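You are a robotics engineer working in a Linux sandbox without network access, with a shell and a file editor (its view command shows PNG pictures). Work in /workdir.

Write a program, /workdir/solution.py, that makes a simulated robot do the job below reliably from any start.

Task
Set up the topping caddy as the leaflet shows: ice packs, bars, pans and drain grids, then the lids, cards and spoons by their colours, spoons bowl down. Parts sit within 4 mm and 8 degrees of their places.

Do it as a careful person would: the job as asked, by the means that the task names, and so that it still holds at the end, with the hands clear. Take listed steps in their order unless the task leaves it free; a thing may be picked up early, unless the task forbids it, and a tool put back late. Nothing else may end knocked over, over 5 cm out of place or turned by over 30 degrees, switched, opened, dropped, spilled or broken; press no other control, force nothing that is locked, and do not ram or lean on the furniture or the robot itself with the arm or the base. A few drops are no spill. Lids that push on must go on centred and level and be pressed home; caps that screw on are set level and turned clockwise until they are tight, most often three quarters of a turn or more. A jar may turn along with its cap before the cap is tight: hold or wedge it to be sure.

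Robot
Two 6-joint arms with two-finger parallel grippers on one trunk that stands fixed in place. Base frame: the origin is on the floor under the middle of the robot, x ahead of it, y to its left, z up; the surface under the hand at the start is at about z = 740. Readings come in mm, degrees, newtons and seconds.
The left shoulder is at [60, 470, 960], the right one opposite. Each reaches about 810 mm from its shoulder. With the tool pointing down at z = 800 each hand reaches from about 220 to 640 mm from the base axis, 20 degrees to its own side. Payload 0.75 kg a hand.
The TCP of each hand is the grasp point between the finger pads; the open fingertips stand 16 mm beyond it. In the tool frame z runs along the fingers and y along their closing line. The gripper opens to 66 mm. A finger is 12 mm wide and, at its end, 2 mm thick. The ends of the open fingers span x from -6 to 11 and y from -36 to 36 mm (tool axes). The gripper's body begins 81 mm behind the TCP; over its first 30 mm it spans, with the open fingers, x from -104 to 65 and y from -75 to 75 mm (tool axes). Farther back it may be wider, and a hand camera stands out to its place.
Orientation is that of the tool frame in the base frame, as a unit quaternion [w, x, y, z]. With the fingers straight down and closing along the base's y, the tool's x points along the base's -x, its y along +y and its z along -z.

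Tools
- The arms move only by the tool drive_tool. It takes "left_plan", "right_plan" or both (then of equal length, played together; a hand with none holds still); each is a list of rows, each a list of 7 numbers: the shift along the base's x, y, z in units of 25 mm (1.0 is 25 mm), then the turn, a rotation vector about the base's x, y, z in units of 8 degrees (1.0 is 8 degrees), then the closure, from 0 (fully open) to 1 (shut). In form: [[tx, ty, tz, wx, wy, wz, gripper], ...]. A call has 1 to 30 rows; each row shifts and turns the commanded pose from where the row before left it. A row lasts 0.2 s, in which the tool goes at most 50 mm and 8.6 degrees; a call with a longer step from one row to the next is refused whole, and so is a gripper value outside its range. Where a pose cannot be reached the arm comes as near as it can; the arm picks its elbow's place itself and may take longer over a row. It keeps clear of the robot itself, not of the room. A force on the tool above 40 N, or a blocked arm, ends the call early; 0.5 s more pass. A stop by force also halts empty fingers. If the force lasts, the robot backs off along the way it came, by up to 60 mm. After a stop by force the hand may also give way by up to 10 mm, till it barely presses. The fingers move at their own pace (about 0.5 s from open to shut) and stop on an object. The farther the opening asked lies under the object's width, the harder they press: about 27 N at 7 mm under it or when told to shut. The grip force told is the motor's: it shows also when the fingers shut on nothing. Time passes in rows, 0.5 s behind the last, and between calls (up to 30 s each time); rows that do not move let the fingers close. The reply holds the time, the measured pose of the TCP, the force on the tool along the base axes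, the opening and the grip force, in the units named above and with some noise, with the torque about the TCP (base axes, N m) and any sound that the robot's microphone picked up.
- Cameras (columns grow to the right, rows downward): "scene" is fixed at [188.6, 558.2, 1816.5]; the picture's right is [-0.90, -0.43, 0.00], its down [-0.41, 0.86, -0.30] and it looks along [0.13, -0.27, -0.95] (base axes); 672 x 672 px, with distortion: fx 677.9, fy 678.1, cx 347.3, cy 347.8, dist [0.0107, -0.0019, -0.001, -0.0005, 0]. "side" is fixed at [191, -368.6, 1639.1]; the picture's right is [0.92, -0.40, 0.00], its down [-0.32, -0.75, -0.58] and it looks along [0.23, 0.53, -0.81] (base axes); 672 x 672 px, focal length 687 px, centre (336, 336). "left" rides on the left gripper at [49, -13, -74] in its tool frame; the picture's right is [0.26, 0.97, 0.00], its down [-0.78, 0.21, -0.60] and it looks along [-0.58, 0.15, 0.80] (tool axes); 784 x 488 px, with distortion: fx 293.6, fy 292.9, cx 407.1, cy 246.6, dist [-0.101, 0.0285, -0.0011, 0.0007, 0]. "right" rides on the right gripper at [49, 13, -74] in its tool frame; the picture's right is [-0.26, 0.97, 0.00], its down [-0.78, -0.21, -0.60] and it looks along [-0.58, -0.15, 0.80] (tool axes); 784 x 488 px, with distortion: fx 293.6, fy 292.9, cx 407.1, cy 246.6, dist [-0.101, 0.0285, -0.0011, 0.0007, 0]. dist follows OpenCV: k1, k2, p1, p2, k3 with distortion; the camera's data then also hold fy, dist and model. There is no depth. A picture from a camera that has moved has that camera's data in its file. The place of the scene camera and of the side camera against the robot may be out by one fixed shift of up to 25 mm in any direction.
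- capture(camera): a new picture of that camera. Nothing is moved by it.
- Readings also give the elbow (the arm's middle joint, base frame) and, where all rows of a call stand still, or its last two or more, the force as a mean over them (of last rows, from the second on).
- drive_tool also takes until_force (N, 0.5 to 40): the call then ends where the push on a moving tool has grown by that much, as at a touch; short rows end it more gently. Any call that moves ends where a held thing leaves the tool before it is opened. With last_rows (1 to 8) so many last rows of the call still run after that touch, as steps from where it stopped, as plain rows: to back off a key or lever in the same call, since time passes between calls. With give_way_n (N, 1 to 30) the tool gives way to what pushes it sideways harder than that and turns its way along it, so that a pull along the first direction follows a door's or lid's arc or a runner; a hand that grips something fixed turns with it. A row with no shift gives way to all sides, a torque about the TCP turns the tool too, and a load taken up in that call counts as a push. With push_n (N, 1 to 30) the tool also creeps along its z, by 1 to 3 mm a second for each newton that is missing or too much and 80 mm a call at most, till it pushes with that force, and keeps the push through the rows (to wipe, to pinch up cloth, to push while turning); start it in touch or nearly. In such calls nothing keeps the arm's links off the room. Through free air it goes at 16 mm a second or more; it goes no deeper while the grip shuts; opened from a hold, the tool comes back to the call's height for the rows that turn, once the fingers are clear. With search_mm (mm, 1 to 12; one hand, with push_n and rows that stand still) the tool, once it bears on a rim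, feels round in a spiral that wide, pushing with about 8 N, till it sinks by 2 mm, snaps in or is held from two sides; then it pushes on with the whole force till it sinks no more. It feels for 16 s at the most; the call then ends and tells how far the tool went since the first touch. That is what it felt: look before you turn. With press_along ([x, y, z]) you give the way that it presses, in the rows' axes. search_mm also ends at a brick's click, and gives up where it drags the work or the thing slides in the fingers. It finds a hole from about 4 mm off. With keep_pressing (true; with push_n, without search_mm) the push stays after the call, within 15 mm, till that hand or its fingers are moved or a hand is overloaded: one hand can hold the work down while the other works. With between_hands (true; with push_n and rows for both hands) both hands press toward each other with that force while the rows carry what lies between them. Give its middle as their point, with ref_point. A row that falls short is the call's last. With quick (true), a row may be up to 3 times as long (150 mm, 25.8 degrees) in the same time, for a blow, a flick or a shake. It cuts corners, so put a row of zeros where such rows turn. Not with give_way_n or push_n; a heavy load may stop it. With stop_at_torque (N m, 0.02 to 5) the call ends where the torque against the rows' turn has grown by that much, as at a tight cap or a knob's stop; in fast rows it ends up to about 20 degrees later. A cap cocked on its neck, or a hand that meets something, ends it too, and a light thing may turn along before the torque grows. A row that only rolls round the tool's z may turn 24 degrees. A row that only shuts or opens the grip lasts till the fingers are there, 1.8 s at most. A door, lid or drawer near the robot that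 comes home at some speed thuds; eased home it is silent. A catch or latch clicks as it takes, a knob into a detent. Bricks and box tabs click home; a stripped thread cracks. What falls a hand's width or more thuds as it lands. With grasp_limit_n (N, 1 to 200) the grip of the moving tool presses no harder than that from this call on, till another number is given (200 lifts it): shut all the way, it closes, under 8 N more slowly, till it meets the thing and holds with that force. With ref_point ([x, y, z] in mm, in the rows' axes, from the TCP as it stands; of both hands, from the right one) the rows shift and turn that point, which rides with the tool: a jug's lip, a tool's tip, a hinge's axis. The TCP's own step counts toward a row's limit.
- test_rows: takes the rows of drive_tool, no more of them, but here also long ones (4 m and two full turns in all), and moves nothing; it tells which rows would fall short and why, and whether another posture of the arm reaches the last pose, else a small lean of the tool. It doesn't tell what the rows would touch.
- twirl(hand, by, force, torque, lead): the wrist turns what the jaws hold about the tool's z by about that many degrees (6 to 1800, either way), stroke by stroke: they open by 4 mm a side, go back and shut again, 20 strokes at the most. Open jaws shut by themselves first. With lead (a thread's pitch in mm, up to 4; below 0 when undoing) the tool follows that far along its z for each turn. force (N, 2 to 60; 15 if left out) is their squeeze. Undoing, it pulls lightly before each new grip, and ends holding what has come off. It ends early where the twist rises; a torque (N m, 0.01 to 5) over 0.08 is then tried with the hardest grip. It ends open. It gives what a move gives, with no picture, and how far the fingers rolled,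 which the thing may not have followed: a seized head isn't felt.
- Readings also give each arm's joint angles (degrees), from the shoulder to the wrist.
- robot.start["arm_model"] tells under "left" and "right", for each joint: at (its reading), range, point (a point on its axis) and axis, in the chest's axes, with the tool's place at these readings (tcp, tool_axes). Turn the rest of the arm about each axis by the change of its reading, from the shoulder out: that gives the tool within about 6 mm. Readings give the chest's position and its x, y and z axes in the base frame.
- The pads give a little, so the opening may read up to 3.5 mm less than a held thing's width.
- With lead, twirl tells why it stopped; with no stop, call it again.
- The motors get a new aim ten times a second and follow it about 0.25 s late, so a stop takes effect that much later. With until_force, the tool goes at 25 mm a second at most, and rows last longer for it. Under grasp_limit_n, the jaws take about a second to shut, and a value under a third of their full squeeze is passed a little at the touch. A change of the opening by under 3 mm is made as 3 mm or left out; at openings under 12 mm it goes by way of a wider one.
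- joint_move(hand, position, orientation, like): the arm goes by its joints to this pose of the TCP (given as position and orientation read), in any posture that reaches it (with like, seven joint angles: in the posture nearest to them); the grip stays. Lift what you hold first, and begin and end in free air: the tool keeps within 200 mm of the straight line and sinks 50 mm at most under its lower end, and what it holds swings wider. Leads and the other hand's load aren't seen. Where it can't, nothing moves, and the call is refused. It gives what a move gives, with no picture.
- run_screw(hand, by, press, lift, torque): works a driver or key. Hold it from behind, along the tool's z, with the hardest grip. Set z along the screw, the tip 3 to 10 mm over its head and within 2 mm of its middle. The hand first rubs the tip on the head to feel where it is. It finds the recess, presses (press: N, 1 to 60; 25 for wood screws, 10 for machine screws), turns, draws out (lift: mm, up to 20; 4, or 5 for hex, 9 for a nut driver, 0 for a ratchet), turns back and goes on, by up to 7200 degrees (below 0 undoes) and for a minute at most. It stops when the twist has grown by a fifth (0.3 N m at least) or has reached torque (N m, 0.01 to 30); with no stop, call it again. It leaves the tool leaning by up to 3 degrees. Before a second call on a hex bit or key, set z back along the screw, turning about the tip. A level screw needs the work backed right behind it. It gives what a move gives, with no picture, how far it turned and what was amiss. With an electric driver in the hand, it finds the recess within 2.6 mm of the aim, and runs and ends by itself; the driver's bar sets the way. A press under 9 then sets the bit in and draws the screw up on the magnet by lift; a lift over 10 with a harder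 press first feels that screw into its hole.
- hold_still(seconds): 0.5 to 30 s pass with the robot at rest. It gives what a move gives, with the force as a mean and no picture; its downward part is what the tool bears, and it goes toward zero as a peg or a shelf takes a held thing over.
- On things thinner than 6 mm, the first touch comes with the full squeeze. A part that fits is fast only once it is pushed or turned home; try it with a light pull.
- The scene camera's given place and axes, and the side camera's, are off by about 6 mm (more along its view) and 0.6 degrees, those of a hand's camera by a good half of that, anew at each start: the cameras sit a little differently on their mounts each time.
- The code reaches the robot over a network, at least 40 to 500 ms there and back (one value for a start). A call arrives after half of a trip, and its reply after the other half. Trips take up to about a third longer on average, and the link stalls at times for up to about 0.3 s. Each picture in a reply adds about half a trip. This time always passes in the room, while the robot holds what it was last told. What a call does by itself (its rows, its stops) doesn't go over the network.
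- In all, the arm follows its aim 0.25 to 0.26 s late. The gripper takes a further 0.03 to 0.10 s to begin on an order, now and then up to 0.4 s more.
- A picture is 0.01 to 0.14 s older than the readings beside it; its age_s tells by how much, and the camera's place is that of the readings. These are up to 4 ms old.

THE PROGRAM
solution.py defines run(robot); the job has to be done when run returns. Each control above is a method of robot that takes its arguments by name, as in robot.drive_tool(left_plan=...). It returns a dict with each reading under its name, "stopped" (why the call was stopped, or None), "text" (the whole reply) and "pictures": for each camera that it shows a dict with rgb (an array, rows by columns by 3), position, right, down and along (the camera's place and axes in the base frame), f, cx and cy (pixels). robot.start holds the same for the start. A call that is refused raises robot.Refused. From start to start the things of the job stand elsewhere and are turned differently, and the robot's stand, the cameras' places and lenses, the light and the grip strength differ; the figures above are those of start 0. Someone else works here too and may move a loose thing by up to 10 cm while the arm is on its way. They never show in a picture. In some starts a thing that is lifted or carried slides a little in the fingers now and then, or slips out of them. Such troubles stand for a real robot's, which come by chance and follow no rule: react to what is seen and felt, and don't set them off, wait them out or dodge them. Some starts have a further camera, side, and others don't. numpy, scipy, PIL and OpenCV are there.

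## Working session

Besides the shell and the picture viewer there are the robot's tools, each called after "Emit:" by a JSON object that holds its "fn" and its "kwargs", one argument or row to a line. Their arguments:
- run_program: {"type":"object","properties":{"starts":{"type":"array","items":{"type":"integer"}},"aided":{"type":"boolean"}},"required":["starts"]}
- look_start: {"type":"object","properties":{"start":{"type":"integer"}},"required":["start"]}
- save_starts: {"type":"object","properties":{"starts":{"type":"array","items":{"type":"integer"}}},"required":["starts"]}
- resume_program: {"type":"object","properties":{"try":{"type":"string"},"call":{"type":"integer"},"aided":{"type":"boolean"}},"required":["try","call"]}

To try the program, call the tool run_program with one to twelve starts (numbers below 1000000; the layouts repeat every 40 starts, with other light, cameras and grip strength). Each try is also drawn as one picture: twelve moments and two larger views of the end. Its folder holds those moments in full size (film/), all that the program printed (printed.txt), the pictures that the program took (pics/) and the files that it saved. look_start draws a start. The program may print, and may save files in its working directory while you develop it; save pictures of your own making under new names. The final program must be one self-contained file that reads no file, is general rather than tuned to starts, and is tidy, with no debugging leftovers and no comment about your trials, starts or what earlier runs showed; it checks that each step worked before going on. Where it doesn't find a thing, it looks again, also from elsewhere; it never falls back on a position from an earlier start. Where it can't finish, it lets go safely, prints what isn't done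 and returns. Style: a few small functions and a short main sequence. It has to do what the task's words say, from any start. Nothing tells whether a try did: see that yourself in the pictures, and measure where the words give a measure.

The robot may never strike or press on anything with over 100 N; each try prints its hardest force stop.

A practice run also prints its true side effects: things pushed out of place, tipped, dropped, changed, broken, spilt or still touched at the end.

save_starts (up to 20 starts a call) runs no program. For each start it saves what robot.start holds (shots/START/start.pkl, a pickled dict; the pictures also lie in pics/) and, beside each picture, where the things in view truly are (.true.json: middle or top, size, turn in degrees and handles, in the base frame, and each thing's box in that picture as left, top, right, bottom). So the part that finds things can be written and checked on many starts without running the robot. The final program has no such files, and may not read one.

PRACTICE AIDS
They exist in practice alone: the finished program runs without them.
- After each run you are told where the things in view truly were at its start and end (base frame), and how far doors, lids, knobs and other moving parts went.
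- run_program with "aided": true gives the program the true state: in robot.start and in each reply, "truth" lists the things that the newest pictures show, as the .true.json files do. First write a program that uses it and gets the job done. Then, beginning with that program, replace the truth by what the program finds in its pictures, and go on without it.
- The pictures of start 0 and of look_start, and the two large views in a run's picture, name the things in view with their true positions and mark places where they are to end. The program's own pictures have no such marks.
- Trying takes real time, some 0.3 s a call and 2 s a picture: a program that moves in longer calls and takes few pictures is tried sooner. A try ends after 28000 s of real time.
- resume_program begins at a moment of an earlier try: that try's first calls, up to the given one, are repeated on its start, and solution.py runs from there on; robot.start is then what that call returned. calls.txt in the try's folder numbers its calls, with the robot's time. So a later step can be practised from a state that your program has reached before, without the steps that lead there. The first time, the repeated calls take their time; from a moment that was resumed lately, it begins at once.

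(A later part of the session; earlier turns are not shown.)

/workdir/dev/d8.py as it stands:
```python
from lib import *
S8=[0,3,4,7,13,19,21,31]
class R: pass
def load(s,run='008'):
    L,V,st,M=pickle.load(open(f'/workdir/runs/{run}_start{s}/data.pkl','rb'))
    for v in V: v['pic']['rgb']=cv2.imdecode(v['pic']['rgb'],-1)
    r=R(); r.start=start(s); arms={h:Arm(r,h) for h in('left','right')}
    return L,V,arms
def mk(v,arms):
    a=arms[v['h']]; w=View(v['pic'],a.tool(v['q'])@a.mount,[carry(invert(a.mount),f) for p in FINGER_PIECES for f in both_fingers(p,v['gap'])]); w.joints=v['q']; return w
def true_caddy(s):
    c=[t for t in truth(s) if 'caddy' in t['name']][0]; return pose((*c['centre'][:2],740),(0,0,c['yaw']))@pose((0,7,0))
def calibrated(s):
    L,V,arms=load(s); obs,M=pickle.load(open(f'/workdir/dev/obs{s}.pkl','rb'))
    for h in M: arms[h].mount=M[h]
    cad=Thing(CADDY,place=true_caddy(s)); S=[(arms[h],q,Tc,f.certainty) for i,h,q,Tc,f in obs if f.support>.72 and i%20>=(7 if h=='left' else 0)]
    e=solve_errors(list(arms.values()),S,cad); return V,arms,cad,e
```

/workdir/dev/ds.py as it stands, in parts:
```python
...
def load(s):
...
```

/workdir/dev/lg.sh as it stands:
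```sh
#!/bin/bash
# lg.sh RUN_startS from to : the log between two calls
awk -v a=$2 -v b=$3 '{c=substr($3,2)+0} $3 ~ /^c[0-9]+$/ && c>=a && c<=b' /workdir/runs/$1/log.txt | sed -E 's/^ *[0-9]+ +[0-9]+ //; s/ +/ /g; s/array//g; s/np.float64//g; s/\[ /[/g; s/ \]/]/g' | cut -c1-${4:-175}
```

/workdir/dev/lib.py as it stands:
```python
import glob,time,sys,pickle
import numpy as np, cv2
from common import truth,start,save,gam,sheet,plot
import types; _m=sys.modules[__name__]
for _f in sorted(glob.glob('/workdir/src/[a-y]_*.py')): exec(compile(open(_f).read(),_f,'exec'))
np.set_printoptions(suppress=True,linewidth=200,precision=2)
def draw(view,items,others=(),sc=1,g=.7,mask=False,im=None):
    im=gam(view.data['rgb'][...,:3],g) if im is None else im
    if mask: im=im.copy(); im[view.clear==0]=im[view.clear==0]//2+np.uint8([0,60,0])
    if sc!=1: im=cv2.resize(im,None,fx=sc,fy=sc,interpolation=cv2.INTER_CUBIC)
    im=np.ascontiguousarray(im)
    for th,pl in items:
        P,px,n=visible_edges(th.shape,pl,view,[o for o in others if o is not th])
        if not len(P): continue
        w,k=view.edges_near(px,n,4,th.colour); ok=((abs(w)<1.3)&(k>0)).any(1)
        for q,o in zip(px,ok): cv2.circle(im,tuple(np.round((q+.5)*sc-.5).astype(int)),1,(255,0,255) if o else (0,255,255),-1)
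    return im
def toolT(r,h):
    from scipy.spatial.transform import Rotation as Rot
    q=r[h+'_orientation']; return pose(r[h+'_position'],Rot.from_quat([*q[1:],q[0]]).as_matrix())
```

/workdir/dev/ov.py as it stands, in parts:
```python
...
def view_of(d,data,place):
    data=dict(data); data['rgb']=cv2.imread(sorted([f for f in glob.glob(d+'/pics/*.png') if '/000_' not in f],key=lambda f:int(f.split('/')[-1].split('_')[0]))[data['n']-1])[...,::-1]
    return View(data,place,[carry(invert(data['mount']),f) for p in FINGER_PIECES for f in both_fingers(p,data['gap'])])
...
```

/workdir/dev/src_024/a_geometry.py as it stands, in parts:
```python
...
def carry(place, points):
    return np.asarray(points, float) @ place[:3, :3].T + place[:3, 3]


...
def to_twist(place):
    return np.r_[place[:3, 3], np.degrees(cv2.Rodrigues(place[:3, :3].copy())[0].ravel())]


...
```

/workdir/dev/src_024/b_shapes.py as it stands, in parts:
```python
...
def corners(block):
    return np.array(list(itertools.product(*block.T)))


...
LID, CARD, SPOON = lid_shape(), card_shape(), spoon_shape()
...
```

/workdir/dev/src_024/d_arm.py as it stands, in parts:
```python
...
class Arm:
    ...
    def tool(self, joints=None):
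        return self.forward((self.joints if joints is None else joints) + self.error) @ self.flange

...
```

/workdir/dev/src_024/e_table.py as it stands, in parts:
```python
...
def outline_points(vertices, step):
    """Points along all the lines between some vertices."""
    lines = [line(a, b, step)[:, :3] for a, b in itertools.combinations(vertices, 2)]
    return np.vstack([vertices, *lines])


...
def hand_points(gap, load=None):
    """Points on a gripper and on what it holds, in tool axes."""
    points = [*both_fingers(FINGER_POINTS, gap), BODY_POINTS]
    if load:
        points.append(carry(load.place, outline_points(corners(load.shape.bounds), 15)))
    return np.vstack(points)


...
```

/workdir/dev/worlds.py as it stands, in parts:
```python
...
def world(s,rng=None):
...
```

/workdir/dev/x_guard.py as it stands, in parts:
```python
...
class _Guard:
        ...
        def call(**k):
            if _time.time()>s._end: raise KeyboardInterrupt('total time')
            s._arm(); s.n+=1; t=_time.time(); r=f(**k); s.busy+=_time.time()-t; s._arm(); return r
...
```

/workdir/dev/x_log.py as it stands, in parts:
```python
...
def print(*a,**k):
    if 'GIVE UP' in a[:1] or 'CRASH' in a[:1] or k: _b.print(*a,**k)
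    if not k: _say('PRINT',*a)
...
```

```bash
cd /workdir/dev; timeout 60 python ov.py 024_start8 538 | cut -c1-200; cp ../v/a.png ../v/b.png; cat > pc.py <<'EOF'
"""pc.py RUN call... : pictures taken at some calls"""
from lib import *
d=glob.glob(f'/workdir/runs/{sys.argv[1]}*')[0]; fs={int(f.split('/')[-1].split('_')[0]):f for f in glob.glob(d+'/pics/*.png')}
ims=[]
for a in sys.argv[2:]:
    k=min(fs,key=lambda k:abs(k-int(a))); im=cv2.imread(fs[k]); cv2.putText(im,str(k),(4,18),0,.6,(0,255,255),2); ims.append(im)
n=2 if len(ims)<5 else 3; ims+=[ims[0]*0]*(-len(ims)%n); im=np.vstack([np.hstack(ims[i:i+n]) for i in range(0,len(ims),n)])
cv2.imwrite('/workdir/v/a.png',cv2.resize(im,None,fx=.7,fy=.7,interpolation=cv2.INTER_AREA) if n==3 else im)
EOF
ls ../runs/024_start8/pics | head -5;  ls ../runs/024_start8/pics | wc -l; grep -n capture ../runs/024_start8/calls.txt | sed -n '1,2p'
```

```text
538 red card sup 0.00 [688.24 416.   763.58   1.12   1.55  89.32] [([423.0, 174.0, 772.0], -87.0, 0), ([426.0, 98.0, 772.0], -88.0, 0)]
000_left.json
000_left.png
000_right.json
000_right.png
000_scene.json
1098
2:2 4.7 s capture
4:4 9.8 s capture
```

View /workdir/v/b.png

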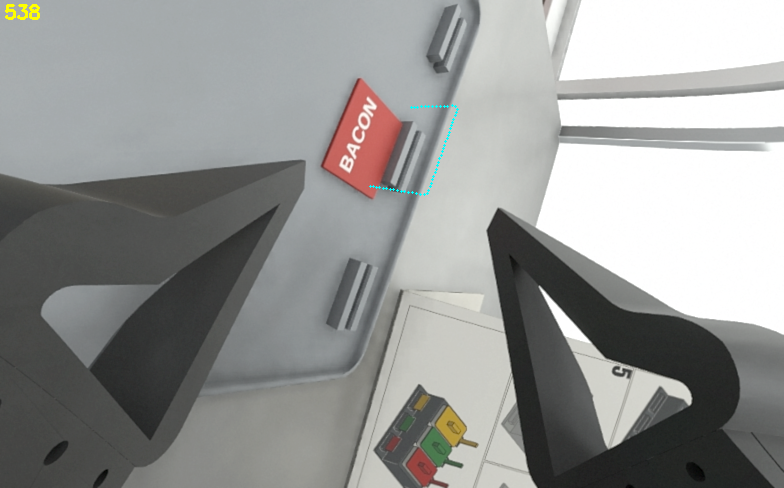

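```bash
cd /workdir/dev; ls ../runs/024_start8/pics | sed -n '9,14p'; grep capture ../runs/024_start8/calls.txt | awk -F'[ :]' '$1>545 && $1<730 {printf "%s ", $1}'; echo; ./lg.sh 024_start8 572 600 140 | grep -v go_on | head -50
```

```text
002_left.json
002_left.png
005_right.json
005_right.png
007_left.json
007_left.png
547 549 551 558 560 566 570 572 574 576 583 586 588 590 592 594 596 598 600 607 610 616 620 622 624 626 633 635 642 650 656 660 662 664 666 673 675 681 685 687 689 691 698 700 707 711 713 715 717 719 721 728 
c572 fit#433 caddy pic [572] sup 0.94 n 196 [2. -0.1 -0.3 -0.2 0. -0.1]
c572 fit#434 yellow lid pic [570, 572] sup 0.95 n 250 [1. -0.3 -0.2 0.2 0.3 0.2]
c572 fit#435 yellow lid pic [570, 572] sup 0.95 n 250 [1. -0.4 -0.2 0.2 0.3 0.2]
c572 SEEN yellow lid [-1.6 -1. -0.2 -0.2 -0.3 -0.1] true (([-1.8, -1.3, 0.5]), 'yaw', 0.0, 'tilt', 0)
c572 DONE yellow lid [-1.6 -1. -0.2 -0.2 -0.3 -0.1] true (([-1.8, -1.3, 0.5]), 'yaw', 0.0, 'tilt', 0)
c572 FILL green lid 0.0
c572 plan 
c572 -> ('PLAN', 'seat', 'left', (0.2), ([521.6, 100.8, 815.7, 0.1, 0.1, 92.1]), 'hold', ([-0. , 9.4, 32.2, 124.7, 124.7, -5.4]))
c572 pick 
c573 L follow [555. 372.6 816.4] d 159 miss [-2.9 -1.1 -2.5] [-0.1 0.3 -0.4] q [2 33 108 -81 40 70] gap 66.0 F [0 -1 1]
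c575 L follow [584.4 322. 831.] d 61 miss [-0.7 0.4 0.1] [-0.3 0.2 0.1] q [-17 43 67 3 65 -16] gap 66.0 F [0 1 1]
c576 fit#436 green lid pic [574, 576] sup 0.98 n 281 [-0. 0.2 0.2 0. 0.3 -0.]
c576 fit#437 green lid pic [574, 576] sup 0.98 n 281 [-0. 0.2 0.2 0. 0.3 -0.]
c576 fit#438 green lid pic [576] sup 1.00 n 160 [0. -0. -0.1 0.2 -0. 0.1]
c576 close_on 
c577 L settle [585.3 319.5 793.9] d 37 miss [2.5 -0.8 1.2] [-0.2 -0.2 -0.3] q [-17 47 67 3 61 -15] gap 22.8 F [-6 2 1]
c581 L grip 0 gap 11.0 force 28.0 moved [0.5 0.2 0.3 -0. 0.1 -0.]
c582 L creep [588.4 322.3 806.3] d 30 miss [1.3 -0.2 1.9] [0.1 -0.1 -0.3] q [-17 46 66 4 63 -15] gap 11.0 F [1 0 -3]
c583 fit#439 green lid pic [583] sup 0.99 n 101 [-0.6 0.1 0.3 -0.1 -0.5 -0.4]
c583 fit#440 green lid pic [583] sup 0.98 n 101 [-0.8 0.1 0.6 -0.2 -0.6 -0.4]
c583 plan 
c583 -> ('PLAN', 'seat', 'left', (0.2), ([521.6, 100.8, 815.7, 0.1, 0.1, 92.1]), 'hold', ([-0.1, 10.2, 32.8, 125.3, 124.5, -5.2]))
c583 seat 
c584 TEXT stopped in row 5 (left hand): the held thing left the tool; the commanded pose is now the measured one
c584 L follow [511.5 100.3 878.6] d 245 miss [76.8 205. 18.4] [-0.3 -0.2 -2.4] q [-19 41 58 3 76 -16] gap 0.0 F [0 0 -3]
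c584 PRINT the green lid slipped out of the left hand
c584 seek 
c585 L follow [448.7 221.5 875.7] d 164 miss [-1. 0. -2.4] [0.1 0.1 0.1] q [-40 29 86 18 69 4] gap 65.8 F [3 -3 -1]
c587 L follow [557.7 247.9 876.1] d 114 miss [-0. 0.2 -1.8] [0.4 0.5 -0.2] q [-25 37 71 3 63 -20] gap 65.8 F [0 0 2]
c589 L follow [624.4 233.5 860.7] d 70 miss [-0.6 0.3 -1.8] [0.3 0.5 0.1] q [-30 48 57 23 60 4] gap 65.8 F [1 0 1]
c591 L follow [664. 394.3 874.8] d 166 miss [-0.1 0.3 -0.4] [0.3 0.3 -0.1] q [-3 56 37 -14 80 -10] gap 65.8 F [-2 -1 0]
c593 L follow [586. 403.9 876.2] d 78 miss [-0.2 -0.2 0.2] [0.6 -0.1 -0.3] q [-3 42 61 -12 79 34] gap 65.8 F [8 0 -1]
c595 L follow [475.1 391.6 879.4] d 111 miss [0.6 0.5 0.9] [0.1 0.2 -0.1] q [-5 22 96 -14 66 -1] gap 65.8 F [5 0 0]
c596 plan 
c596 -> ('PLAN', 'seat', 'left', (0.8), ([521.6, 100.8, 815.7, -0.1, 0.1, -87.9]), 'hold', ([-0. , 6.5, 31.4, -122. , -122. , -10.7]))
c596 pick 
c597 L follow [523. 374.5 815.4] d 82 miss [-1.6 -0.2 -2.6] [0.3 0.4 0.1] q [3 30 115 -85 40 76] gap 65.8 F [1 0 1]
c599 L follow [568.8 323. 828.5] d 71 miss [-0.3 1. -1.8] [0.4 0.5 -0.1] q [-17 53 50 1 87 -7] gap 65.8 F [2 0 1]
c600 fit#453 green lid pic [598, 600] sup 0.98 n 278 [-0. 0.1 0.8 -0. -0.2 -0.1]
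c600 fit#454 green lid pic [598, 600] sup 0.98 n 278 [-0. 0.1 0.8 -0. -0.2 -0.1]
c600 fit#455 green lid pic [600] sup 1.00 n 160 [-0. -0. -0.1 0.1 -0. 0.]
c600 close_on 
```

```bash
cd /workdir/dev; cat > pc.py <<'EOF'
"""pc.py RUN call... : pictures taken at some calls"""
import sys,glob,cv2,numpy as np
d=glob.glob(f'/workdir/runs/{sys.argv[1]}')[0]; calls=[int(l.split()[0]) for l in open(d+'/calls.txt') if 'capture' in l]
fs=dict(zip(calls,sorted([f for f in glob.glob(d+'/pics/*.png') if '/000_' not in f],key=lambda f:int(f.split('/')[-1].split('_')[0]))))
ims=[]
for a in sys.argv[2:]:
    k=min(fs,key=lambda k:abs(k-int(a))); im=cv2.resize(cv2.imread(fs[k]),(784,488)); cv2.putText(im,str(k),(4,22),0,.8,(0,255,255),2); ims.append(im)
n=min(len(ims),2) if len(ims)<5 else 3; ims+=[ims[0]*0]*(-len(ims)%n); im=np.vstack([np.hstack(ims[i:i+n]) for i in range(0,len(ims),n)])
f={1:1,2:.8,3:.6}[n]; cv2.imwrite('/workdir/v/a.png',cv2.resize(im,None,fx=f,fy=f,interpolation=cv2.INTER_AREA))
EOF
timeout 60 python pc.py 024_start8 592 624 664 689 700 715
```

```text
(no output)
```

View /workdir/v/a.png

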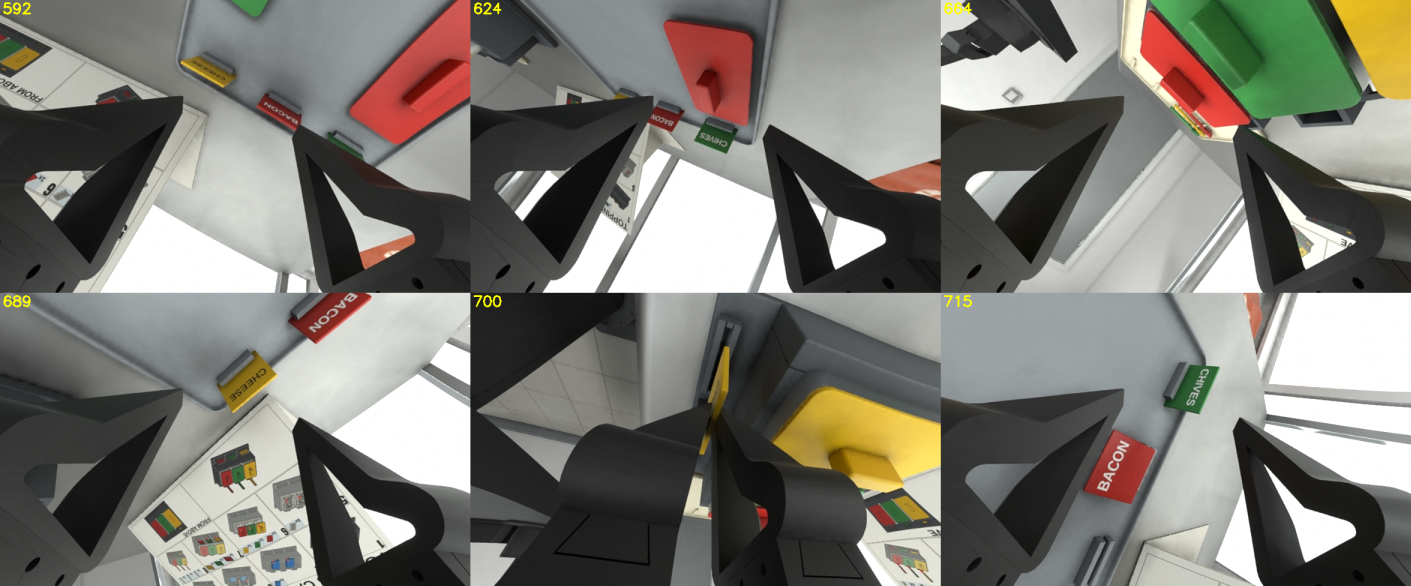

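```bash
cd /workdir/dev; ./lg.sh 024_start8 687 716 165 | grep -v -E "fit#|go_on" | head -40; timeout 60 python pc.py 024_start8 691 698
```

```text
c687 SEEN red lid [0.4 1. -0.2 -0.1 0.4 0.5] true (([-78.8, -1.9, 0.5]), 'yaw', 0.0, 'tilt', 0)
c687 DONE red lid [0.4 1. -0.2 -0.1 0.4 0.5] true (([-78.8, -1.9, 0.5]), 'yaw', 0.0, 'tilt', 0)
c687 FILL yellow card -76.0
c687 plan 
c687 -> ('PLAN', 'seat', 'left', (5.4), ([423.5, 172.8, 752. , -0.1, 0.1, 92.1]), 'hold', ([0.3, 0. , 41.3, 178.5, 0. , -23.5]))
c687 pick 
c688 L follow [638.4 316.3 834.7] d 247 miss [1.1 1.2 1.3] [-0.3 -0.1 0.3] q [-22 41 77 34 37 11] gap 66.0 F [1 0 1]
c690 L follow [676.2 342.2 836.3] d 45 miss [-0.5 -1.5 -0.8] [-0.5 0.4 0.2] q [-9 58 40 -12 69 88] gap 66.0 F [2 -1 1]
c691 close_on 
c692 L settle [683.5 335.5 804.9] d 32 miss [2.7 0. 4.6] [-0.4 -0.4 0.1] q [-9 63 35 -12 69 89] gap 14.5 F [0 0 1]
c696 L grip 0 gap 2.0 force 27.5 moved [-0.4 -0.5 0.1 0.2 -0. -0.4]
c697 L creep [687.3 328.5 815.7] d 30 miss [1. -1.9 2.6] [-0.4 -0. -0.3] q [-10 66 28 -12 74 87] gap 2.0 F [1 0 -2]
c698 plan 
c698 -> ('PLAN', 'seat', 'left', (0.6), ([423.5, 172.8, 752. , -0.1, 0.1, 92.1]), 'hold', ([0.7, -0. , 41.4, 178.2, 0.3, -24.9]))
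c698 seat 
c699 L follow [423.5 173.5 829.4] d 305 miss [1.2 -0.1 2.1] [-0.2 0.3 0.2] q [-35 28 98 -16 47 67] gap 2.0 F [0 0 2]
c700 lower 
c701 L settle [423.2 169.7 819.9] d 12 miss [-0.7 -0.7 0.] [-0.2 0.4 0.2] q [-36 29 97 -14 46 64] gap 2.0 F [1 -1 1]
c707 -> ('LOWER', 'yellow card', np.True_, (0.4), 'true', (([-0.2, -0.3, 1.]), 'yaw', 1.0, 'tilt', 2))
c707 let_go 
c708 L grip 14 gap 14.0 force 0.1 moved [0.6 0.5 1.2 0.1 0.1 -0.]
c709 L creep [423.6 178.5 812.7] d 21 miss [0. -0.9 1.7] [-0.5 0.1 0.1] q [-35 29 98 -15 45 66] gap 14.0 F [3 -2 -2]
c710 L follow [423. 192.3 866.] d 54 miss [1.4 -1.6 3.4] [-0.6 -0.2 0.4] q [-33 22 98 -13 52 65] gap 65.8 F [3 -2 -2]
c710 inspect 
c712 L follow [352.3 152.6 820.7] d 94 miss [-0.1 0.9 -1.7] [-0. 0.2 0.] q [-70 33 110 71 60 -59] gap 65.8 F [-2 2 1]
c713 SEEN yellow card [-0.8 0. 1. -1. -0.1 0.2] true (([-1.2, -0.3, 0.]), 'yaw', 1.0, 'tilt', 0)
c713 DONE yellow card [-0.8 0. 1. -1. -0.1 0.2] true (([-1.2, -0.3, 0.]), 'yaw', 1.0, 'tilt', 0)
c713 FILL green card 0.0
c713 plan 
c713 -> ('PLAN', 'seat', 'left', (4.1), ([427.6, 97. , 751.5, -0.1, 0.1, 92.3]), 'hold', ([-3.5, -0. , 40.7, 179.8, 0. , 7.9]))
c713 pick 
c714 L follow [648.5 443.3 813.5] d 415 miss [-1.4 0.5 -0.5] [-0.6 0.1 0.2] q [-19 54 68 65 63 6] gap 65.8 F [-4 1 1]
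c716 L follow [675.9 497.1 837.7] d 65 miss [0.1 0.1 0.8] [-0.1 0.2 0.4] q [0 56 43 6 71 91] gap 65.8 F [0 1 2]
```

View /workdir/v/a.png

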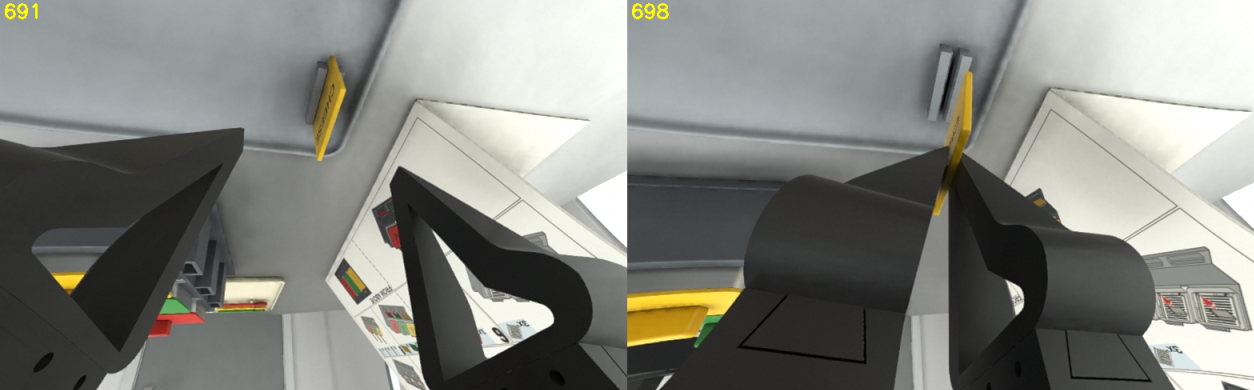

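```bash
cd /workdir/dev; cat lib.py | head -50; cat worlds.py | head -40; grep -A1 -E "^ *[0-9]+ +[0-9]+ c51 +->" ../runs/024_start8/log.txt | head -2 | cut -c1-300
```

```text
import glob,time,sys,pickle
import numpy as np, cv2
from common import truth,start,save,gam,sheet,plot
import types; _m=sys.modules[__name__]
for _f in sorted(glob.glob('/workdir/src/[a-y]_*.py')): exec(compile(open(_f).read(),_f,'exec'))
np.set_printoptions(suppress=True,linewidth=200,precision=2)
def draw(view,items,others=(),sc=1,g=.7,mask=False,im=None):
    im=gam(view.data['rgb'][...,:3],g) if im is None else im
    if mask: im=im.copy(); im[view.clear==0]=im[view.clear==0]//2+np.uint8([0,60,0])
    if sc!=1: im=cv2.resize(im,None,fx=sc,fy=sc,interpolation=cv2.INTER_CUBIC)
    im=np.ascontiguousarray(im)
    for th,pl in items:
        P,px,n=visible_edges(th.shape,pl,view,[o for o in others if o is not th])
        if not len(P): continue
        w,k=view.edges_near(px,n,4,th.colour); ok=((abs(w)<1.3)&(k>0)).any(1)
        for q,o in zip(px,ok): cv2.circle(im,tuple(np.round((q+.5)*sc-.5).astype(int)),1,(255,0,255) if o else (0,255,255),-1)
    return im
def toolT(r,h):
    from scipy.spatial.transform import Rotation as Rot
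    q=r[h+'_orientation']; return pose(r[h+'_position'],Rot.from_quat([*q[1:],q[0]]).as_matrix())
from d8 import *
def world(s,rng=None):
    T=Table(); T.caddy.place=true_caddy(s); tr=truth(s); get=lambda n:[t for t in tr if n in t['name']]
    def P(t,z=None,turn=0): return pose((*t['centre'][:2],t['foot_top_z'][0] if z is None else z),(0,0,t['yaw']+turn))
    def add(sh,c,p): T.things.append(Thing(sh,c,p)); return p
    for t in get('ice'): add(ICE,'blue',P(t))
    for t in get('pan bar'): add(BAR,None,P(t,t['centre'][2]-6))
    pans=[add(PAN,None,P(t)) for t in get('topping pan')]
    y=add(LID,'yellow',P(get('yellow pan')[0])); g=add(LID,'green',P(get('green pan')[0])); add(LID,'red',y@invert(g)@y if abs(offset(y,g)[5])<2 else y@pose((-94,0,0)))
    a=add(CARD,'yellow',P(get('cheese')[0])); b=add(CARD,'green',P(get('chives')[0])); c=add(CARD,'red',pose((a[:3,3]+b[:3,3])/2,a[:3,:3]))
    for p in(a,b,c): add(HOLDER,None,p)
    add(TRAY,None,levelled(c,740)@pose((0,-139,0)))
    y=add(SPOON,'yellow',P(get('yellow top')[0],747.5)); add(SPOON,'green',P(get('green top')[0],747.5)); add(SPOON,'red',y@pose((38,0,0)))
    tray=levelled(y,740)@turned(z=180)@pose((-75,-87.5,0)); add(TRAY,None,tray); add(RAILS,None,tray)
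    for t in get('grid'): add(GRID,None,P(t,744 if t['tilt']<2 else 746))
    add(GRID,None,tray@pose((27,-85,4)))
    r=R(); r.start=start(s); arms=[Arm(r,h) for h in('left','right')]
    if rng is not None:
        for a in arms: a.error=rng.normal(size=6)*[1,.2,.2,3,1.3,2.5]
    return T,arms
 452  169 c51   -> [(array([ 1. , -0.3,  0.4, -2.3, -0.4, -1.2]), array([ 1.2,  0.8,  0.9, -0. , -0. , -0. ])), (array([-0.7, -0.3,  0.4,  1.6, -0. ,  0.2]), array([1.6, 0.4, 0.1, 0. , 0.2, 0. ]))]
      caddy [522.2 102.5 740.    0.    0.  -88.1]
```

```bash
cd /workdir/dev; cat > q8.py <<'EOF'
from worlds import *
T,arms=world(8); a=arms[0]; a.error=np.array([1,-.3,.4,-2.3,-.4,-1.2])
M=pickle.load(open('../runs/024_start8/moves.pkl','rb'))
red=[t for t in T.things if t.shape is CARD and t.colour=='red'][0]
cp=carry(red.place,outline_points(corners(CARD.bounds),4))
box=np.array([(x,y,z) for x in np.linspace(-104,65,30) for y in np.linspace(-75,75,30) for z in(-81,-111)])
for m in M:
    if m['side']=='left' and 686<=m['call']<=716:
        d=[(cdist(carry(a.tool(q),hand_points(66)),cp).min(),cdist(carry(a.tool(q),box),cp).min()) for q in m['c']]
        print(m['call'],np.min(d,0),to_twist(a.tool(m['q'])))if np.min(d)<60 else 0
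EOF
timeout 100 python q8.py; grep -E "^(69[0-9]|70[0-9]|71[0-5]) " ../runs/024_start8/calls.txt | head -3; ls ../runs/024_start8; grep -i -E "moved|someone" -r ../runs/024_start8/*.txt | head
```

```text
692 [58.29 92.18] [685.4  335.   810.27 115.29 112.16  -3.51]
693 [59.98 80.72] [680.66 332.97 797.13 115.65 112.96  -4.33]
695 [56.68 70.99] [686.96 328.32 786.48 115.44 112.51  -4.19]
696 [56.68 70.99] [686.47 327.9  786.39 115.13 113.    -4.53]
714 [46.58 80.8 ] [647.21 442.37 812.31  75.32 139.94  80.09]
716 [47.28 80.75] [675.19 496.35 838.87 123.3  123.57  16.01]
690 1805.0 s drive_tool
691 1805.3 s capture
692 1809.5 s drive_tool
calls.txt
film
film.png
fits.pkl
log.txt
moves.pkl
pics
printed.txt
solution.py
../runs/024_start8/log.txt: 467  204 c60      R grip 0 gap 49.2 force 27.9 moved [-0.6 -0.   0.6 -0.1 -0.1  0. ]
../runs/024_start8/log.txt: 482  229 c71      R grip 61 gap 61.2 force 0.1 moved [ 0.1 -0.6 -1.9  0.1  0.1 -0.1]
../runs/024_start8/log.txt: 503  293 c93      L grip 0 gap 49.2 force 28.2 moved [ 0.1  0.2 -0.4 -0.  -0.  -0.1]
../runs/024_start8/log.txt: 526  346 c115      L grip 61 gap 61.2 force 0.0 moved [ 0.3  0.4  1.5 -0.1  0.1 -0.1]
../runs/024_start8/log.txt: 547  390 c130      R grip 0 gap 49.2 force 27.6 moved [-1.1  0.7  0.4 -0.2 -0.1  0.1]
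../runs/024_start8/log.txt: 562  415 c141      R grip 61 gap 61.2 force 0.1 moved [ 0.9 -0.6  0.1  0.1  0.  -0.5]
../runs/024_start8/log.txt: 574  451 c153      L grip 0 gap 49.2 force 27.4 moved [-0.8  0.7 -0.2 -0.1 -0.3 -0.3]
../runs/024_start8/log.txt: 589  479 c168      L grip 61 gap 61.0 force 0.0 moved [-3.6  4.9  2.2 -0.3 -0.1 -0.6]
../runs/024_start8/log.txt: 608  522 c183      R grip 0 gap 11.0 force 27.8 moved [ 0.8 -0.5  1.   0.1  0.2 -0.2]
../runs/024_start8/log.txt: 620  545 c193      R grip 23 gap 23.0 force 0.1 moved [-0.3  0.2  0.1  0.  -0.2  0. ]
```

```bash
cd /workdir/dev; timeout 60 python pc.py 024_start8 715 717 719 761
```

```text
(no output)
```

View /workdir/v/a.png

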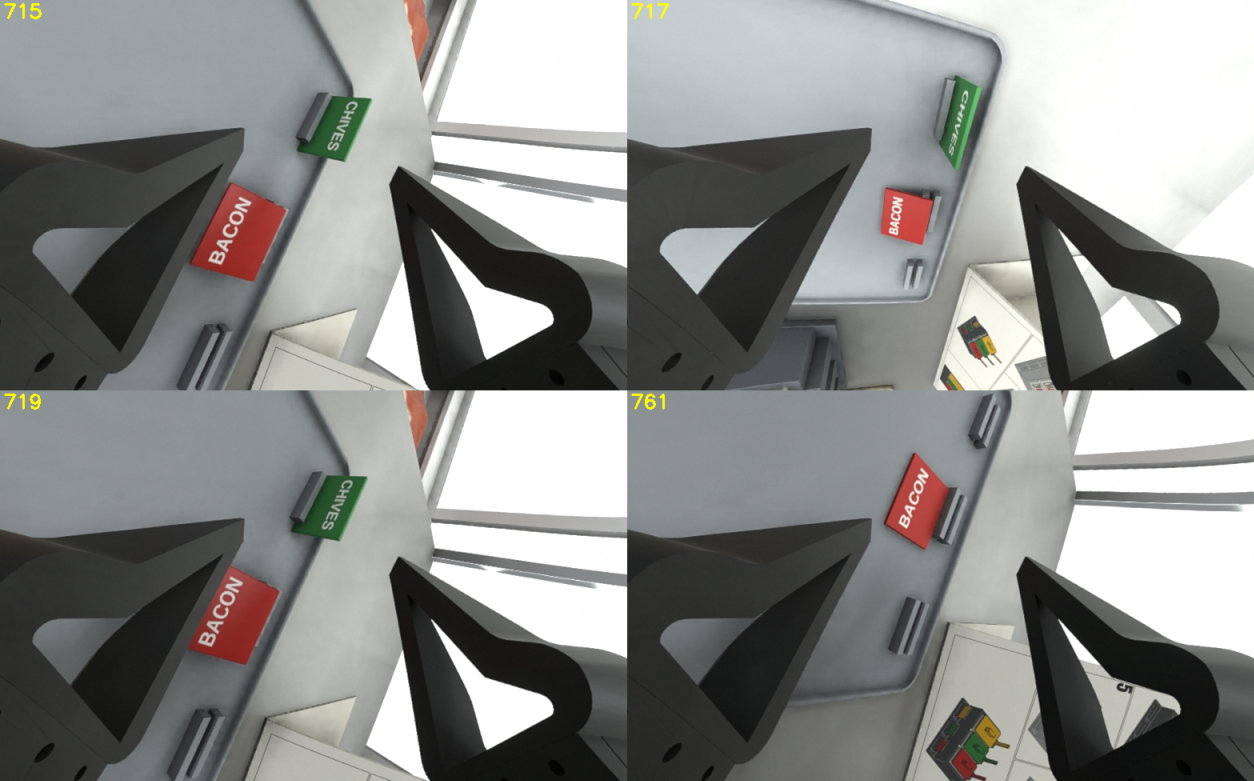

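```bash
cd /workdir/dev; ./lg.sh 024_start8 336 370 140 | grep -v -E "plan|PLAN|seat|lower" | head -48
```

```text
c336 L creep [512.6 510.8 833.1] d 30 miss [0.3 0.5 0.2] [0.3 -0.1 0.2] q [0 30 93 15 58 -95] gap 2.2 F [0 0 -4]
c337 fit#327 pan pic [337] sup 0.79 n 240 [0.8 -0.2 0.1 0.3 0. -0.2]
c337 fit#328 pan pic [337] sup 0.78 n 240 [0.9 -0.2 0.1 0.3 0. -0.2]
c339 L follow [469.8 22.4 891.] d 495 miss [-0.3 -0.2 4.5] [-0.4 -0.1 0.] q [-46 54 34 -5 83 44] gap 2.2 F [5 -6 -1]
c340 fit#329 pan pic [340] sup 0.83 n 240 [0.9 -0.2 0.3 0.6 -0.1 -0.2]
c340 fit#330 pan pic [340] sup 0.83 n 240 [0.2 -0.1 -0.1 0.3 -0.1 0.]
c340 fit#331 caddy pic [340] sup 0.82 n 146 [0.9 -0.7 -0.2 -0.1 0. 0.]
c341 L settle [466.1 19.5 884.8] d 11 miss [-0.2 1.2 -5.] [0.1 0.2 -0.2] q [-47 55 37 -4 81 44] gap 2.2 F [-2 2 0]
c342 L go_on 8 miss [-1.1 1.2 -3.5] [0.4 0.3 -0.2] q [-46.7 55.4 36.5 -4.2 81.1 44.2] F [-5 4 -1]
c343 L go_on 6 miss [-1.5 0.3 -2.4] [0.5 0.6 -0.4] q [-46.6 56.4 35.4 -4.4 81.6 44.5] F [-6 6 -1]
c344 L go_on 6 miss [1.1 -1.9 6.1] [-0.1 -0. -0.4] q [-46.6 56.3 35.4 -4.4 80.9 44.6] F [5 -6 -1]
c344 -> ('LOWER', 'pan', False, (38.7), 'true', (([-0.8, -1.6, 62.]), 'yaw', 0.0, 'tilt', 1))
c345 L creep [469.1 21.2 927.6] d 56 miss [-0.3 0.6 -5.1] [0.2 0.3 -0.1] q [-47 57 23 -4 92 43] gap 2.2 F [1 -1 -4]
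c345 PRINT the pan did not go in
c346 L follow [469.4 21.1 891.] d 32 miss [0.6 0.1 1.4] [-0.3 -0.2 0.1] q [-47 55 34 -4 83 44] gap 2.2 F [7 -6 0]
c347 fit#332 pan pic [347] sup 0.83 n 240 [0.9 -0.2 0.3 0.7 -0.1 -0.2]
c347 fit#333 pan pic [347] sup 0.83 n 240 [0.1 -0.1 -0.2 0.1 0.1 -0.]
c347 fit#334 caddy pic [347] sup 0.84 n 140 [-0.1 0.2 -0.2 -0.2 0. -0.]
c348 L settle [466.4 19.6 884.9] d 8 miss [-0.7 0. -4.3] [0. 0.1 0.] q [-47 55 36 -4 81 44] gap 2.2 F [0 0 1]
c349 L go_on 8 miss [-0.8 1.2 -2.7] [0.3 0.2 0.1] q [-46.7 55.3 36.7 -4.2 80.8 43.9] F [-3 3 0]
c350 L go_on 6 miss [-0.5 1. -1.9] [0.3 0.1 0.1] q [-46.6 55.7 36.8 -4.1 80.3 44.2] F [-2 1 0]
c351 L go_on 6 miss [-0.2 1.3 -6.8] [0.6 0.4 -0.1] q [-46.5 56.5 37.3 -4.2 79.4 44.6] F [4 -4 0]
c352 L go_on 6 miss [0.5 0.1 1.8] [0.1 0.2 -0.1] q [-46.5 56.2 37.3 -4.4 79.2 44.6] F [7 -8 -2]
c353 L go_on 12 miss [1.1 -0.2 5.7] [-0.2 -0.1 0.] q [-46.5 56.2 39. -4.4 77.2 44.7] F [6 -5 -2]
c353 -> ('LOWER', 'pan', False, (20.9), 'true', (([-0.7, -0.6, 59.]), 'yaw', 0.0, 'tilt', 0))
c354 L creep [470.8 21.1 909.7] d 56 miss [-0.3 0.8 -4.4] [-0. -0.1 0.1] q [-46 55 31 -4 86 44] gap 2.2 F [0 2 1]
c354 PRINT the pan did not go in
c355 L follow [469.7 21.3 891.1] d 14 miss [-0.1 1.7 -4.] [0. -0. 0.] q [-46 55 35 -4 82 44] gap 2.2 F [7 -8 -1]
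c356 fit#335 pan pic [356] sup 0.80 n 240 [0.9 -0.2 0.3 0.6 -0.1 -0.2]
c356 fit#336 pan pic [356] sup 0.81 n 240 [0.1 -0.1 -0.3 0. -0. 0.]
c356 fit#337 caddy pic [356] sup 0.84 n 134 [0.3 -0.4 -0.2 -0.1 0. 0.]
c357 L settle [467.7 19.4 885.2] d 4 miss [-1.3 -0. -3.1] [0.3 0.1 -0.2] q [-47 56 35 -4 83 44] gap 2.2 F [-2 1 0]
c358 L go_on 8 miss [-0.9 0.3 -1.4] [0.4 0.2 -0.1] q [-46.7 56.2 34.6 -4.1 82.1 44.] F [-2 2 0]
c359 L go_on 6 miss [-0.8 0.6 -1.4] [0.6 0.3 -0.1] q [-46.6 56.9 34.4 -4. 81.8 44.1] F [-4 4 1]
c360 L go_on 6 miss [1.8 0.7 4.7] [0. -0.3 -0.1] q [-46.4 56.1 35.9 -4. 80.3 44.5] F [5 -6 -2]
c360 -> ('LOWER', 'pan', False, (37.5), 'true', (([-1.7, -0.6, 54.]), 'yaw', 0.0, 'tilt', 0))
c361 L creep [472.1 22.5 925.9] d 56 miss [-0.4 1. -5.5] [0.3 0.1 0.] q [-46 57 24 -4 91 43] gap 2.2 F [-5 4 -2]
c361 PRINT the pan did not go in
c362 L follow [469.3 20.9 891.] d 30 miss [-1.1 -0.1 1.4] [-0.1 -0. 0.1] q [-47 55 34 -4 84 44] gap 2.2 F [6 -5 -1]
c363 fit#338 pan pic [363] sup 0.82 n 240 [0.9 -0.2 0.3 0.7 -0.2 -0.2]
c363 fit#339 pan pic [363] sup 0.82 n 240 [0. -0.1 -0.2 0.1 -0. 0.]
c363 fit#340 caddy pic [363] sup 0.86 n 132 [-0.2 0. -0.4 -0.2 0.1 0.]
c364 L settle [464.3 19.3 884.4] d 9 miss [-0.7 0.3 -2.3] [-0. -0. 0.2] q [-47 54 38 -4 81 43] gap 2.2 F [0 0 0]
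c365 L go_on 8 miss [-0.5 -0.4 -0.5] [0.1 0.1 0.1] q [-47. 55.1 36.6 -4. 80.9 43.6] F [-5 6 -2]
c366 L go_on 6 miss [-0.2 0.6 -1.7] [0.2 0. 0.2] q [-46.8 55.2 37.8 -4. 79.7 43.8] F [0 -1 0]
c367 L go_on 6 miss [0.3 2.6 -5.5] [0.5 0.3 0.] q [-46.6 55.7 38.6 -4. 78.9 44.3] F [-1 1 0]
c368 L go_on 6 miss [0.3 2.6 -0.6] [0.7 0.3 -0.] q [-46.7 55.9 38.2 -3.9 79.1 44.3] F [-5 7 -1]
c369 L go_on 12 miss [2.3 1.1 2.5] [0.4 0. 0.2] q [-46.7 56.5 38.9 -3.9 77.4 44.3] F [0 0 0]
```

```bash
cd /workdir/dev; ./lg.sh 024_start19 950 1075 150 | grep -E "PLAN|PRINT|LOWER|SEEN|spoon pic|grip" | cut -c1-150 | head -60
```

```text
c950 fit#619 yellow spoon pic [950] sup 0.92 n 66 [0.6 -0. 0.5 -0. 0.2 -0.1]
c950 fit#620 yellow spoon pic [950] sup 0.94 n 65 [-1.2 0.3 4.4 0.1 0.9 -0.1]
c950 -> ('PLAN', 'seat', 'left', (0.1), ([445. , 95.9, 813.9, 64.1, 76.6, 76.8]), 'hold', ([0. , 61.5, 9.2, 69.1, 69. , -69.4]))
c953 fit#621 yellow spoon pic [953] sup 0.34 n 64 [-0.1 0.3 -0. -1. 0.5 0.]
c953 fit#622 yellow spoon pic [953] sup 0.63 n 73 [-1.8 0.4 1.6 0.1 5.5 -0.2]
c953 fit#623 yellow spoon pic [953] sup 0.29 n 55 [9.3 0.2 -2.7 -1.7 6.4 -0.9]
c953 fit#624 yellow spoon pic [953] sup 0.63 n 30 [-10.2 0.5 -5.1 -2.9 -0.2 -1.5]
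c953 fit#625 yellow spoon pic [953] sup 0.32 n 19 [-2.7 0.1 -0.9 0.1 2. -0.2]
c953 fit#626 yellow spoon pic [953] sup 0.38 n 48 [3.5 0.9 2.3 -1.2 4.9 0.4]
c953 fit#627 yellow spoon pic [953] sup 0.71 n 77 [-4.8 1.8 4.8 0.9 7. -0.8]
c953 fit#628 yellow spoon pic [953] sup 0.33 n 81 [7.2 0.4 2.2 1.5 -6.9 0.2]
c953 fit#629 yellow spoon pic [953] sup 0.34 n 96 [-12.6 1.5 -2.6 0.8 -7.7 -1.6]
c953 fit#630 yellow spoon pic [953] sup 0.15 n 110 [8. 0. 2.5 3. -3.6 -2.6]
c953 fit#631 yellow spoon pic [953] sup 0.07 n 90 [0.4 0.2 -0.1 1.4 -1.1 -2.3]
c959 -> ('LOWER', 'yellow spoon', False, (42.5), 'true', (([1.3, 2.1, 74.5]), 'yaw', 0.0, 'tilt', 4))
c960 PRINT the yellow spoon did not go in
c960 -> ('PLAN', 'seat', 'left', (0.1), ([445.5, 96.9, 813.3, 64.1, 76.6, 76.7]), 'hold', ([-1.9, 65.9, 2.4, 63.6, 63.7, -71.3]))
c962 fit#633 yellow spoon pic [962] sup 0.83 n 76 [-0.3 -0. 0.1 -0. 0.6 0.]
c962 fit#634 yellow spoon pic [962] sup 0.83 n 76 [-1. 0.2 1.7 0. 0.9 0.]
c972 fit#636 yellow spoon pic [972] sup 0.68 n 47 [0. -0. -0. -0.3 -0.1 0.]
c972 fit#637 yellow spoon pic [972] sup 0.71 n 41 [0.6 -0.1 -0.1 -0.5 -1.3 0.1]
c972 fit#638 yellow spoon pic [972] sup 0.38 n 16 [-5.3 -0.1 -1.2 0.2 3.3 0.4]
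c972 fit#639 yellow spoon pic [972] sup 0.00 n 0 [0. 0. -0. 0. 0. 0.]
c972 fit#640 yellow spoon pic [972] sup 0.00 n 0 [0. 0. -0. 0. 0. 0.]
c972 fit#641 yellow spoon pic [972] sup 0.74 n 35 [3.7 -0.9 -0. -1.5 9.6 0.1]
c972 fit#642 yellow spoon pic [972] sup 0.72 n 39 [1.7 -0.6 -0.1 -1. -2.3 0.2]
c972 fit#643 yellow spoon pic [972] sup 0.46 n 65 [-3.4 -0.3 0.5 0.2 -4.7 0.1]
c972 fit#644 yellow spoon pic [972] sup 0.28 n 102 [-8. 0.2 2.4 0.8 -11.4 -0.7]
c972 fit#645 yellow spoon pic [972] sup 0.15 n 115 [-6.5 -0.6 3.6 1.5 -3.3 -1.1]
c972 fit#646 yellow spoon pic [972] sup 0.21 n 81 [8.2 -1.8 0.7 1.4 1. -2.6]
c972 -> ('LOWER', 'yellow spoon', np.True_, (1.0), 'true', (([0.3, 2.3, -0.5]), 'yaw', 0.0, 'tilt', 3))
c973 L grip 23 gap 23.0 force 0.0 moved [0.8 0.6 2.1 -0.2 0.1 -0.4]
c978 fit#649 yellow spoon pic [976, 978] sup 0.21 n 104 [-1.1 -0.1 -1.7 -0.8 -0.1 -0.]
c978 fit#650 yellow spoon pic [976, 978] sup 0.78 n 95 [0.1 -1.3 -3.1 -7. 12.7 2.7]
c978 SEEN yellow spoon [0.1 -1.3 -3.1 -7. 12.7 2.7] true (([-1.1, 5.6, -0.5]), 'yaw', 0.0, 'tilt', 7)
c978 -> ('PLAN', 'seat', 'left', (0.7), ([445.7, 97.2, 813.6, 64. , 76.3, 77.1]), 'hold', ([-0. , 61.3, 4.7, 58.1, 58.1, -75.7]))
c982 fit#651 yellow spoon pic [980, 982] sup 0.73 n 120 [-0.1 0.2 -0.7 0.6 0.4 -0.3]
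c982 fit#652 yellow spoon pic [980, 982] sup 0.80 n 103 [-0.3 -6.8 -0.7 0.6 1.1 -0.8]
c982 fit#653 yellow spoon pic [982] sup 0.62 n 45 [-0. -0. 0. 0. -0. -0.]
c988 L grip 0 gap 11.8 force 20.6 moved [0.3 -0.3 0.4 0.1 -0.1 -0.]
c990 fit#654 yellow spoon pic [990] sup 0.55 n 87 [-0.2 0.2 -0. -0. -1.5 0.]
c990 fit#655 yellow spoon pic [990] sup 0.55 n 88 [-0.5 0.4 0.3 0.1 -1.4 0.]
c990 fit#656 yellow spoon pic [990] sup 0.20 n 46 [10.4 0.3 -0.5 -0.1 2.8 0.5]
c990 fit#657 yellow spoon pic [990] sup 0.32 n 19 [-7.7 -0. -1.9 -0.3 1.6 0.4]
c990 fit#658 yellow spoon pic [990] sup 0.38 n 61 [1.6 1.5 -1.6 -1.4 10.9 0.9]
c990 fit#659 yellow spoon pic [990] sup 0.44 n 82 [-0.9 0.7 0.1 -0.7 9.3 0.5]
c990 fit#660 yellow spoon pic [990] sup 0.59 n 91 [-1.7 0.9 2.4 0.3 -0.8 -0.2]
c990 fit#661 yellow spoon pic [990] sup 0.70 n 99 [-3.9 2.1 6.4 2.1 -11.5 -0.1]
c990 fit#662 yellow spoon pic [990] sup 0.20 n 118 [-0.8 -0.1 5.5 1.3 -4.2 -1.]
c990 fit#663 yellow spoon pic [990] sup 0.15 n 101 [-0.2 -0.6 5.1 1. -2.1 -1.4]
c990 fit#664 yellow spoon pic [990] sup 0.13 n 82 [0.6 -1.1 4.1 0.6 -1.2 -1.5]
c992 fit#665 yellow spoon pic [990, 992] sup 0.48 n 188 [0.5 0.1 0.1 1. 1.9 -0.3]
c992 fit#666 yellow spoon pic [990, 992] sup 0.59 n 182 [0.3 1. 5.3 1. 0.5 -0.]
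c992 fit#667 yellow spoon pic [990, 992] sup 0.17 n 82 [8. 0.2 0.9 -2.7 5.1 -1.]
c992 fit#668 yellow spoon pic [990, 992] sup 0.31 n 36 [-7. 0.1 -1.9 -0.7 3.1 1.1]
c992 fit#669 yellow spoon pic [990, 992] sup 0.40 n 122 [1.5 1.6 -1.5 -1.3 11.1 1.1]
c992 fit#670 yellow spoon pic [990, 992] sup 0.51 n 160 [-1.5 1.2 1.6 -0.7 8.5 1.1]
c992 fit#671 yellow spoon pic [990, 992] sup 0.67 n 202 [-4.9 2.6 9. 1.7 5.2 -2.6]
c992 fit#672 yellow spoon pic [990, 992] sup 0.66 n 202 [-5.2 2.7 9.6 1.5 -9.7 -2.6]
c992 fit#673 yellow spoon pic [990, 992] sup 0.26 n 248 [-4.7 1.3 11.1 1.1 -10.6 -1.6]
```

```bash
cd /workdir/dev; timeout 60 python ov.py 024_start19 621 633 650 652 | cut -c1-100
```

```text
621 yellow spoon sup 0.34 [  4.52   1.22  60.99 -69.61 -68.39  70.32] [([447.0, 97.0, 889.0], 100.0,
633 yellow spoon sup 0.83 [  6.6    0.87  65.64 -63.16 -63.24  71.58] [([446.0, 97.0, 894.0], 100.0,
650 yellow spoon sup 0.78 [447.06  97.56 812.26  54.    78.25  91.68] [([444.0, 94.0, 814.0], 100.0,
652 yellow spoon sup 0.80 [447.27  97.56 805.39  52.92  79.76  91.5 ] [([444.0, 94.0, 814.0], 100.0,
```

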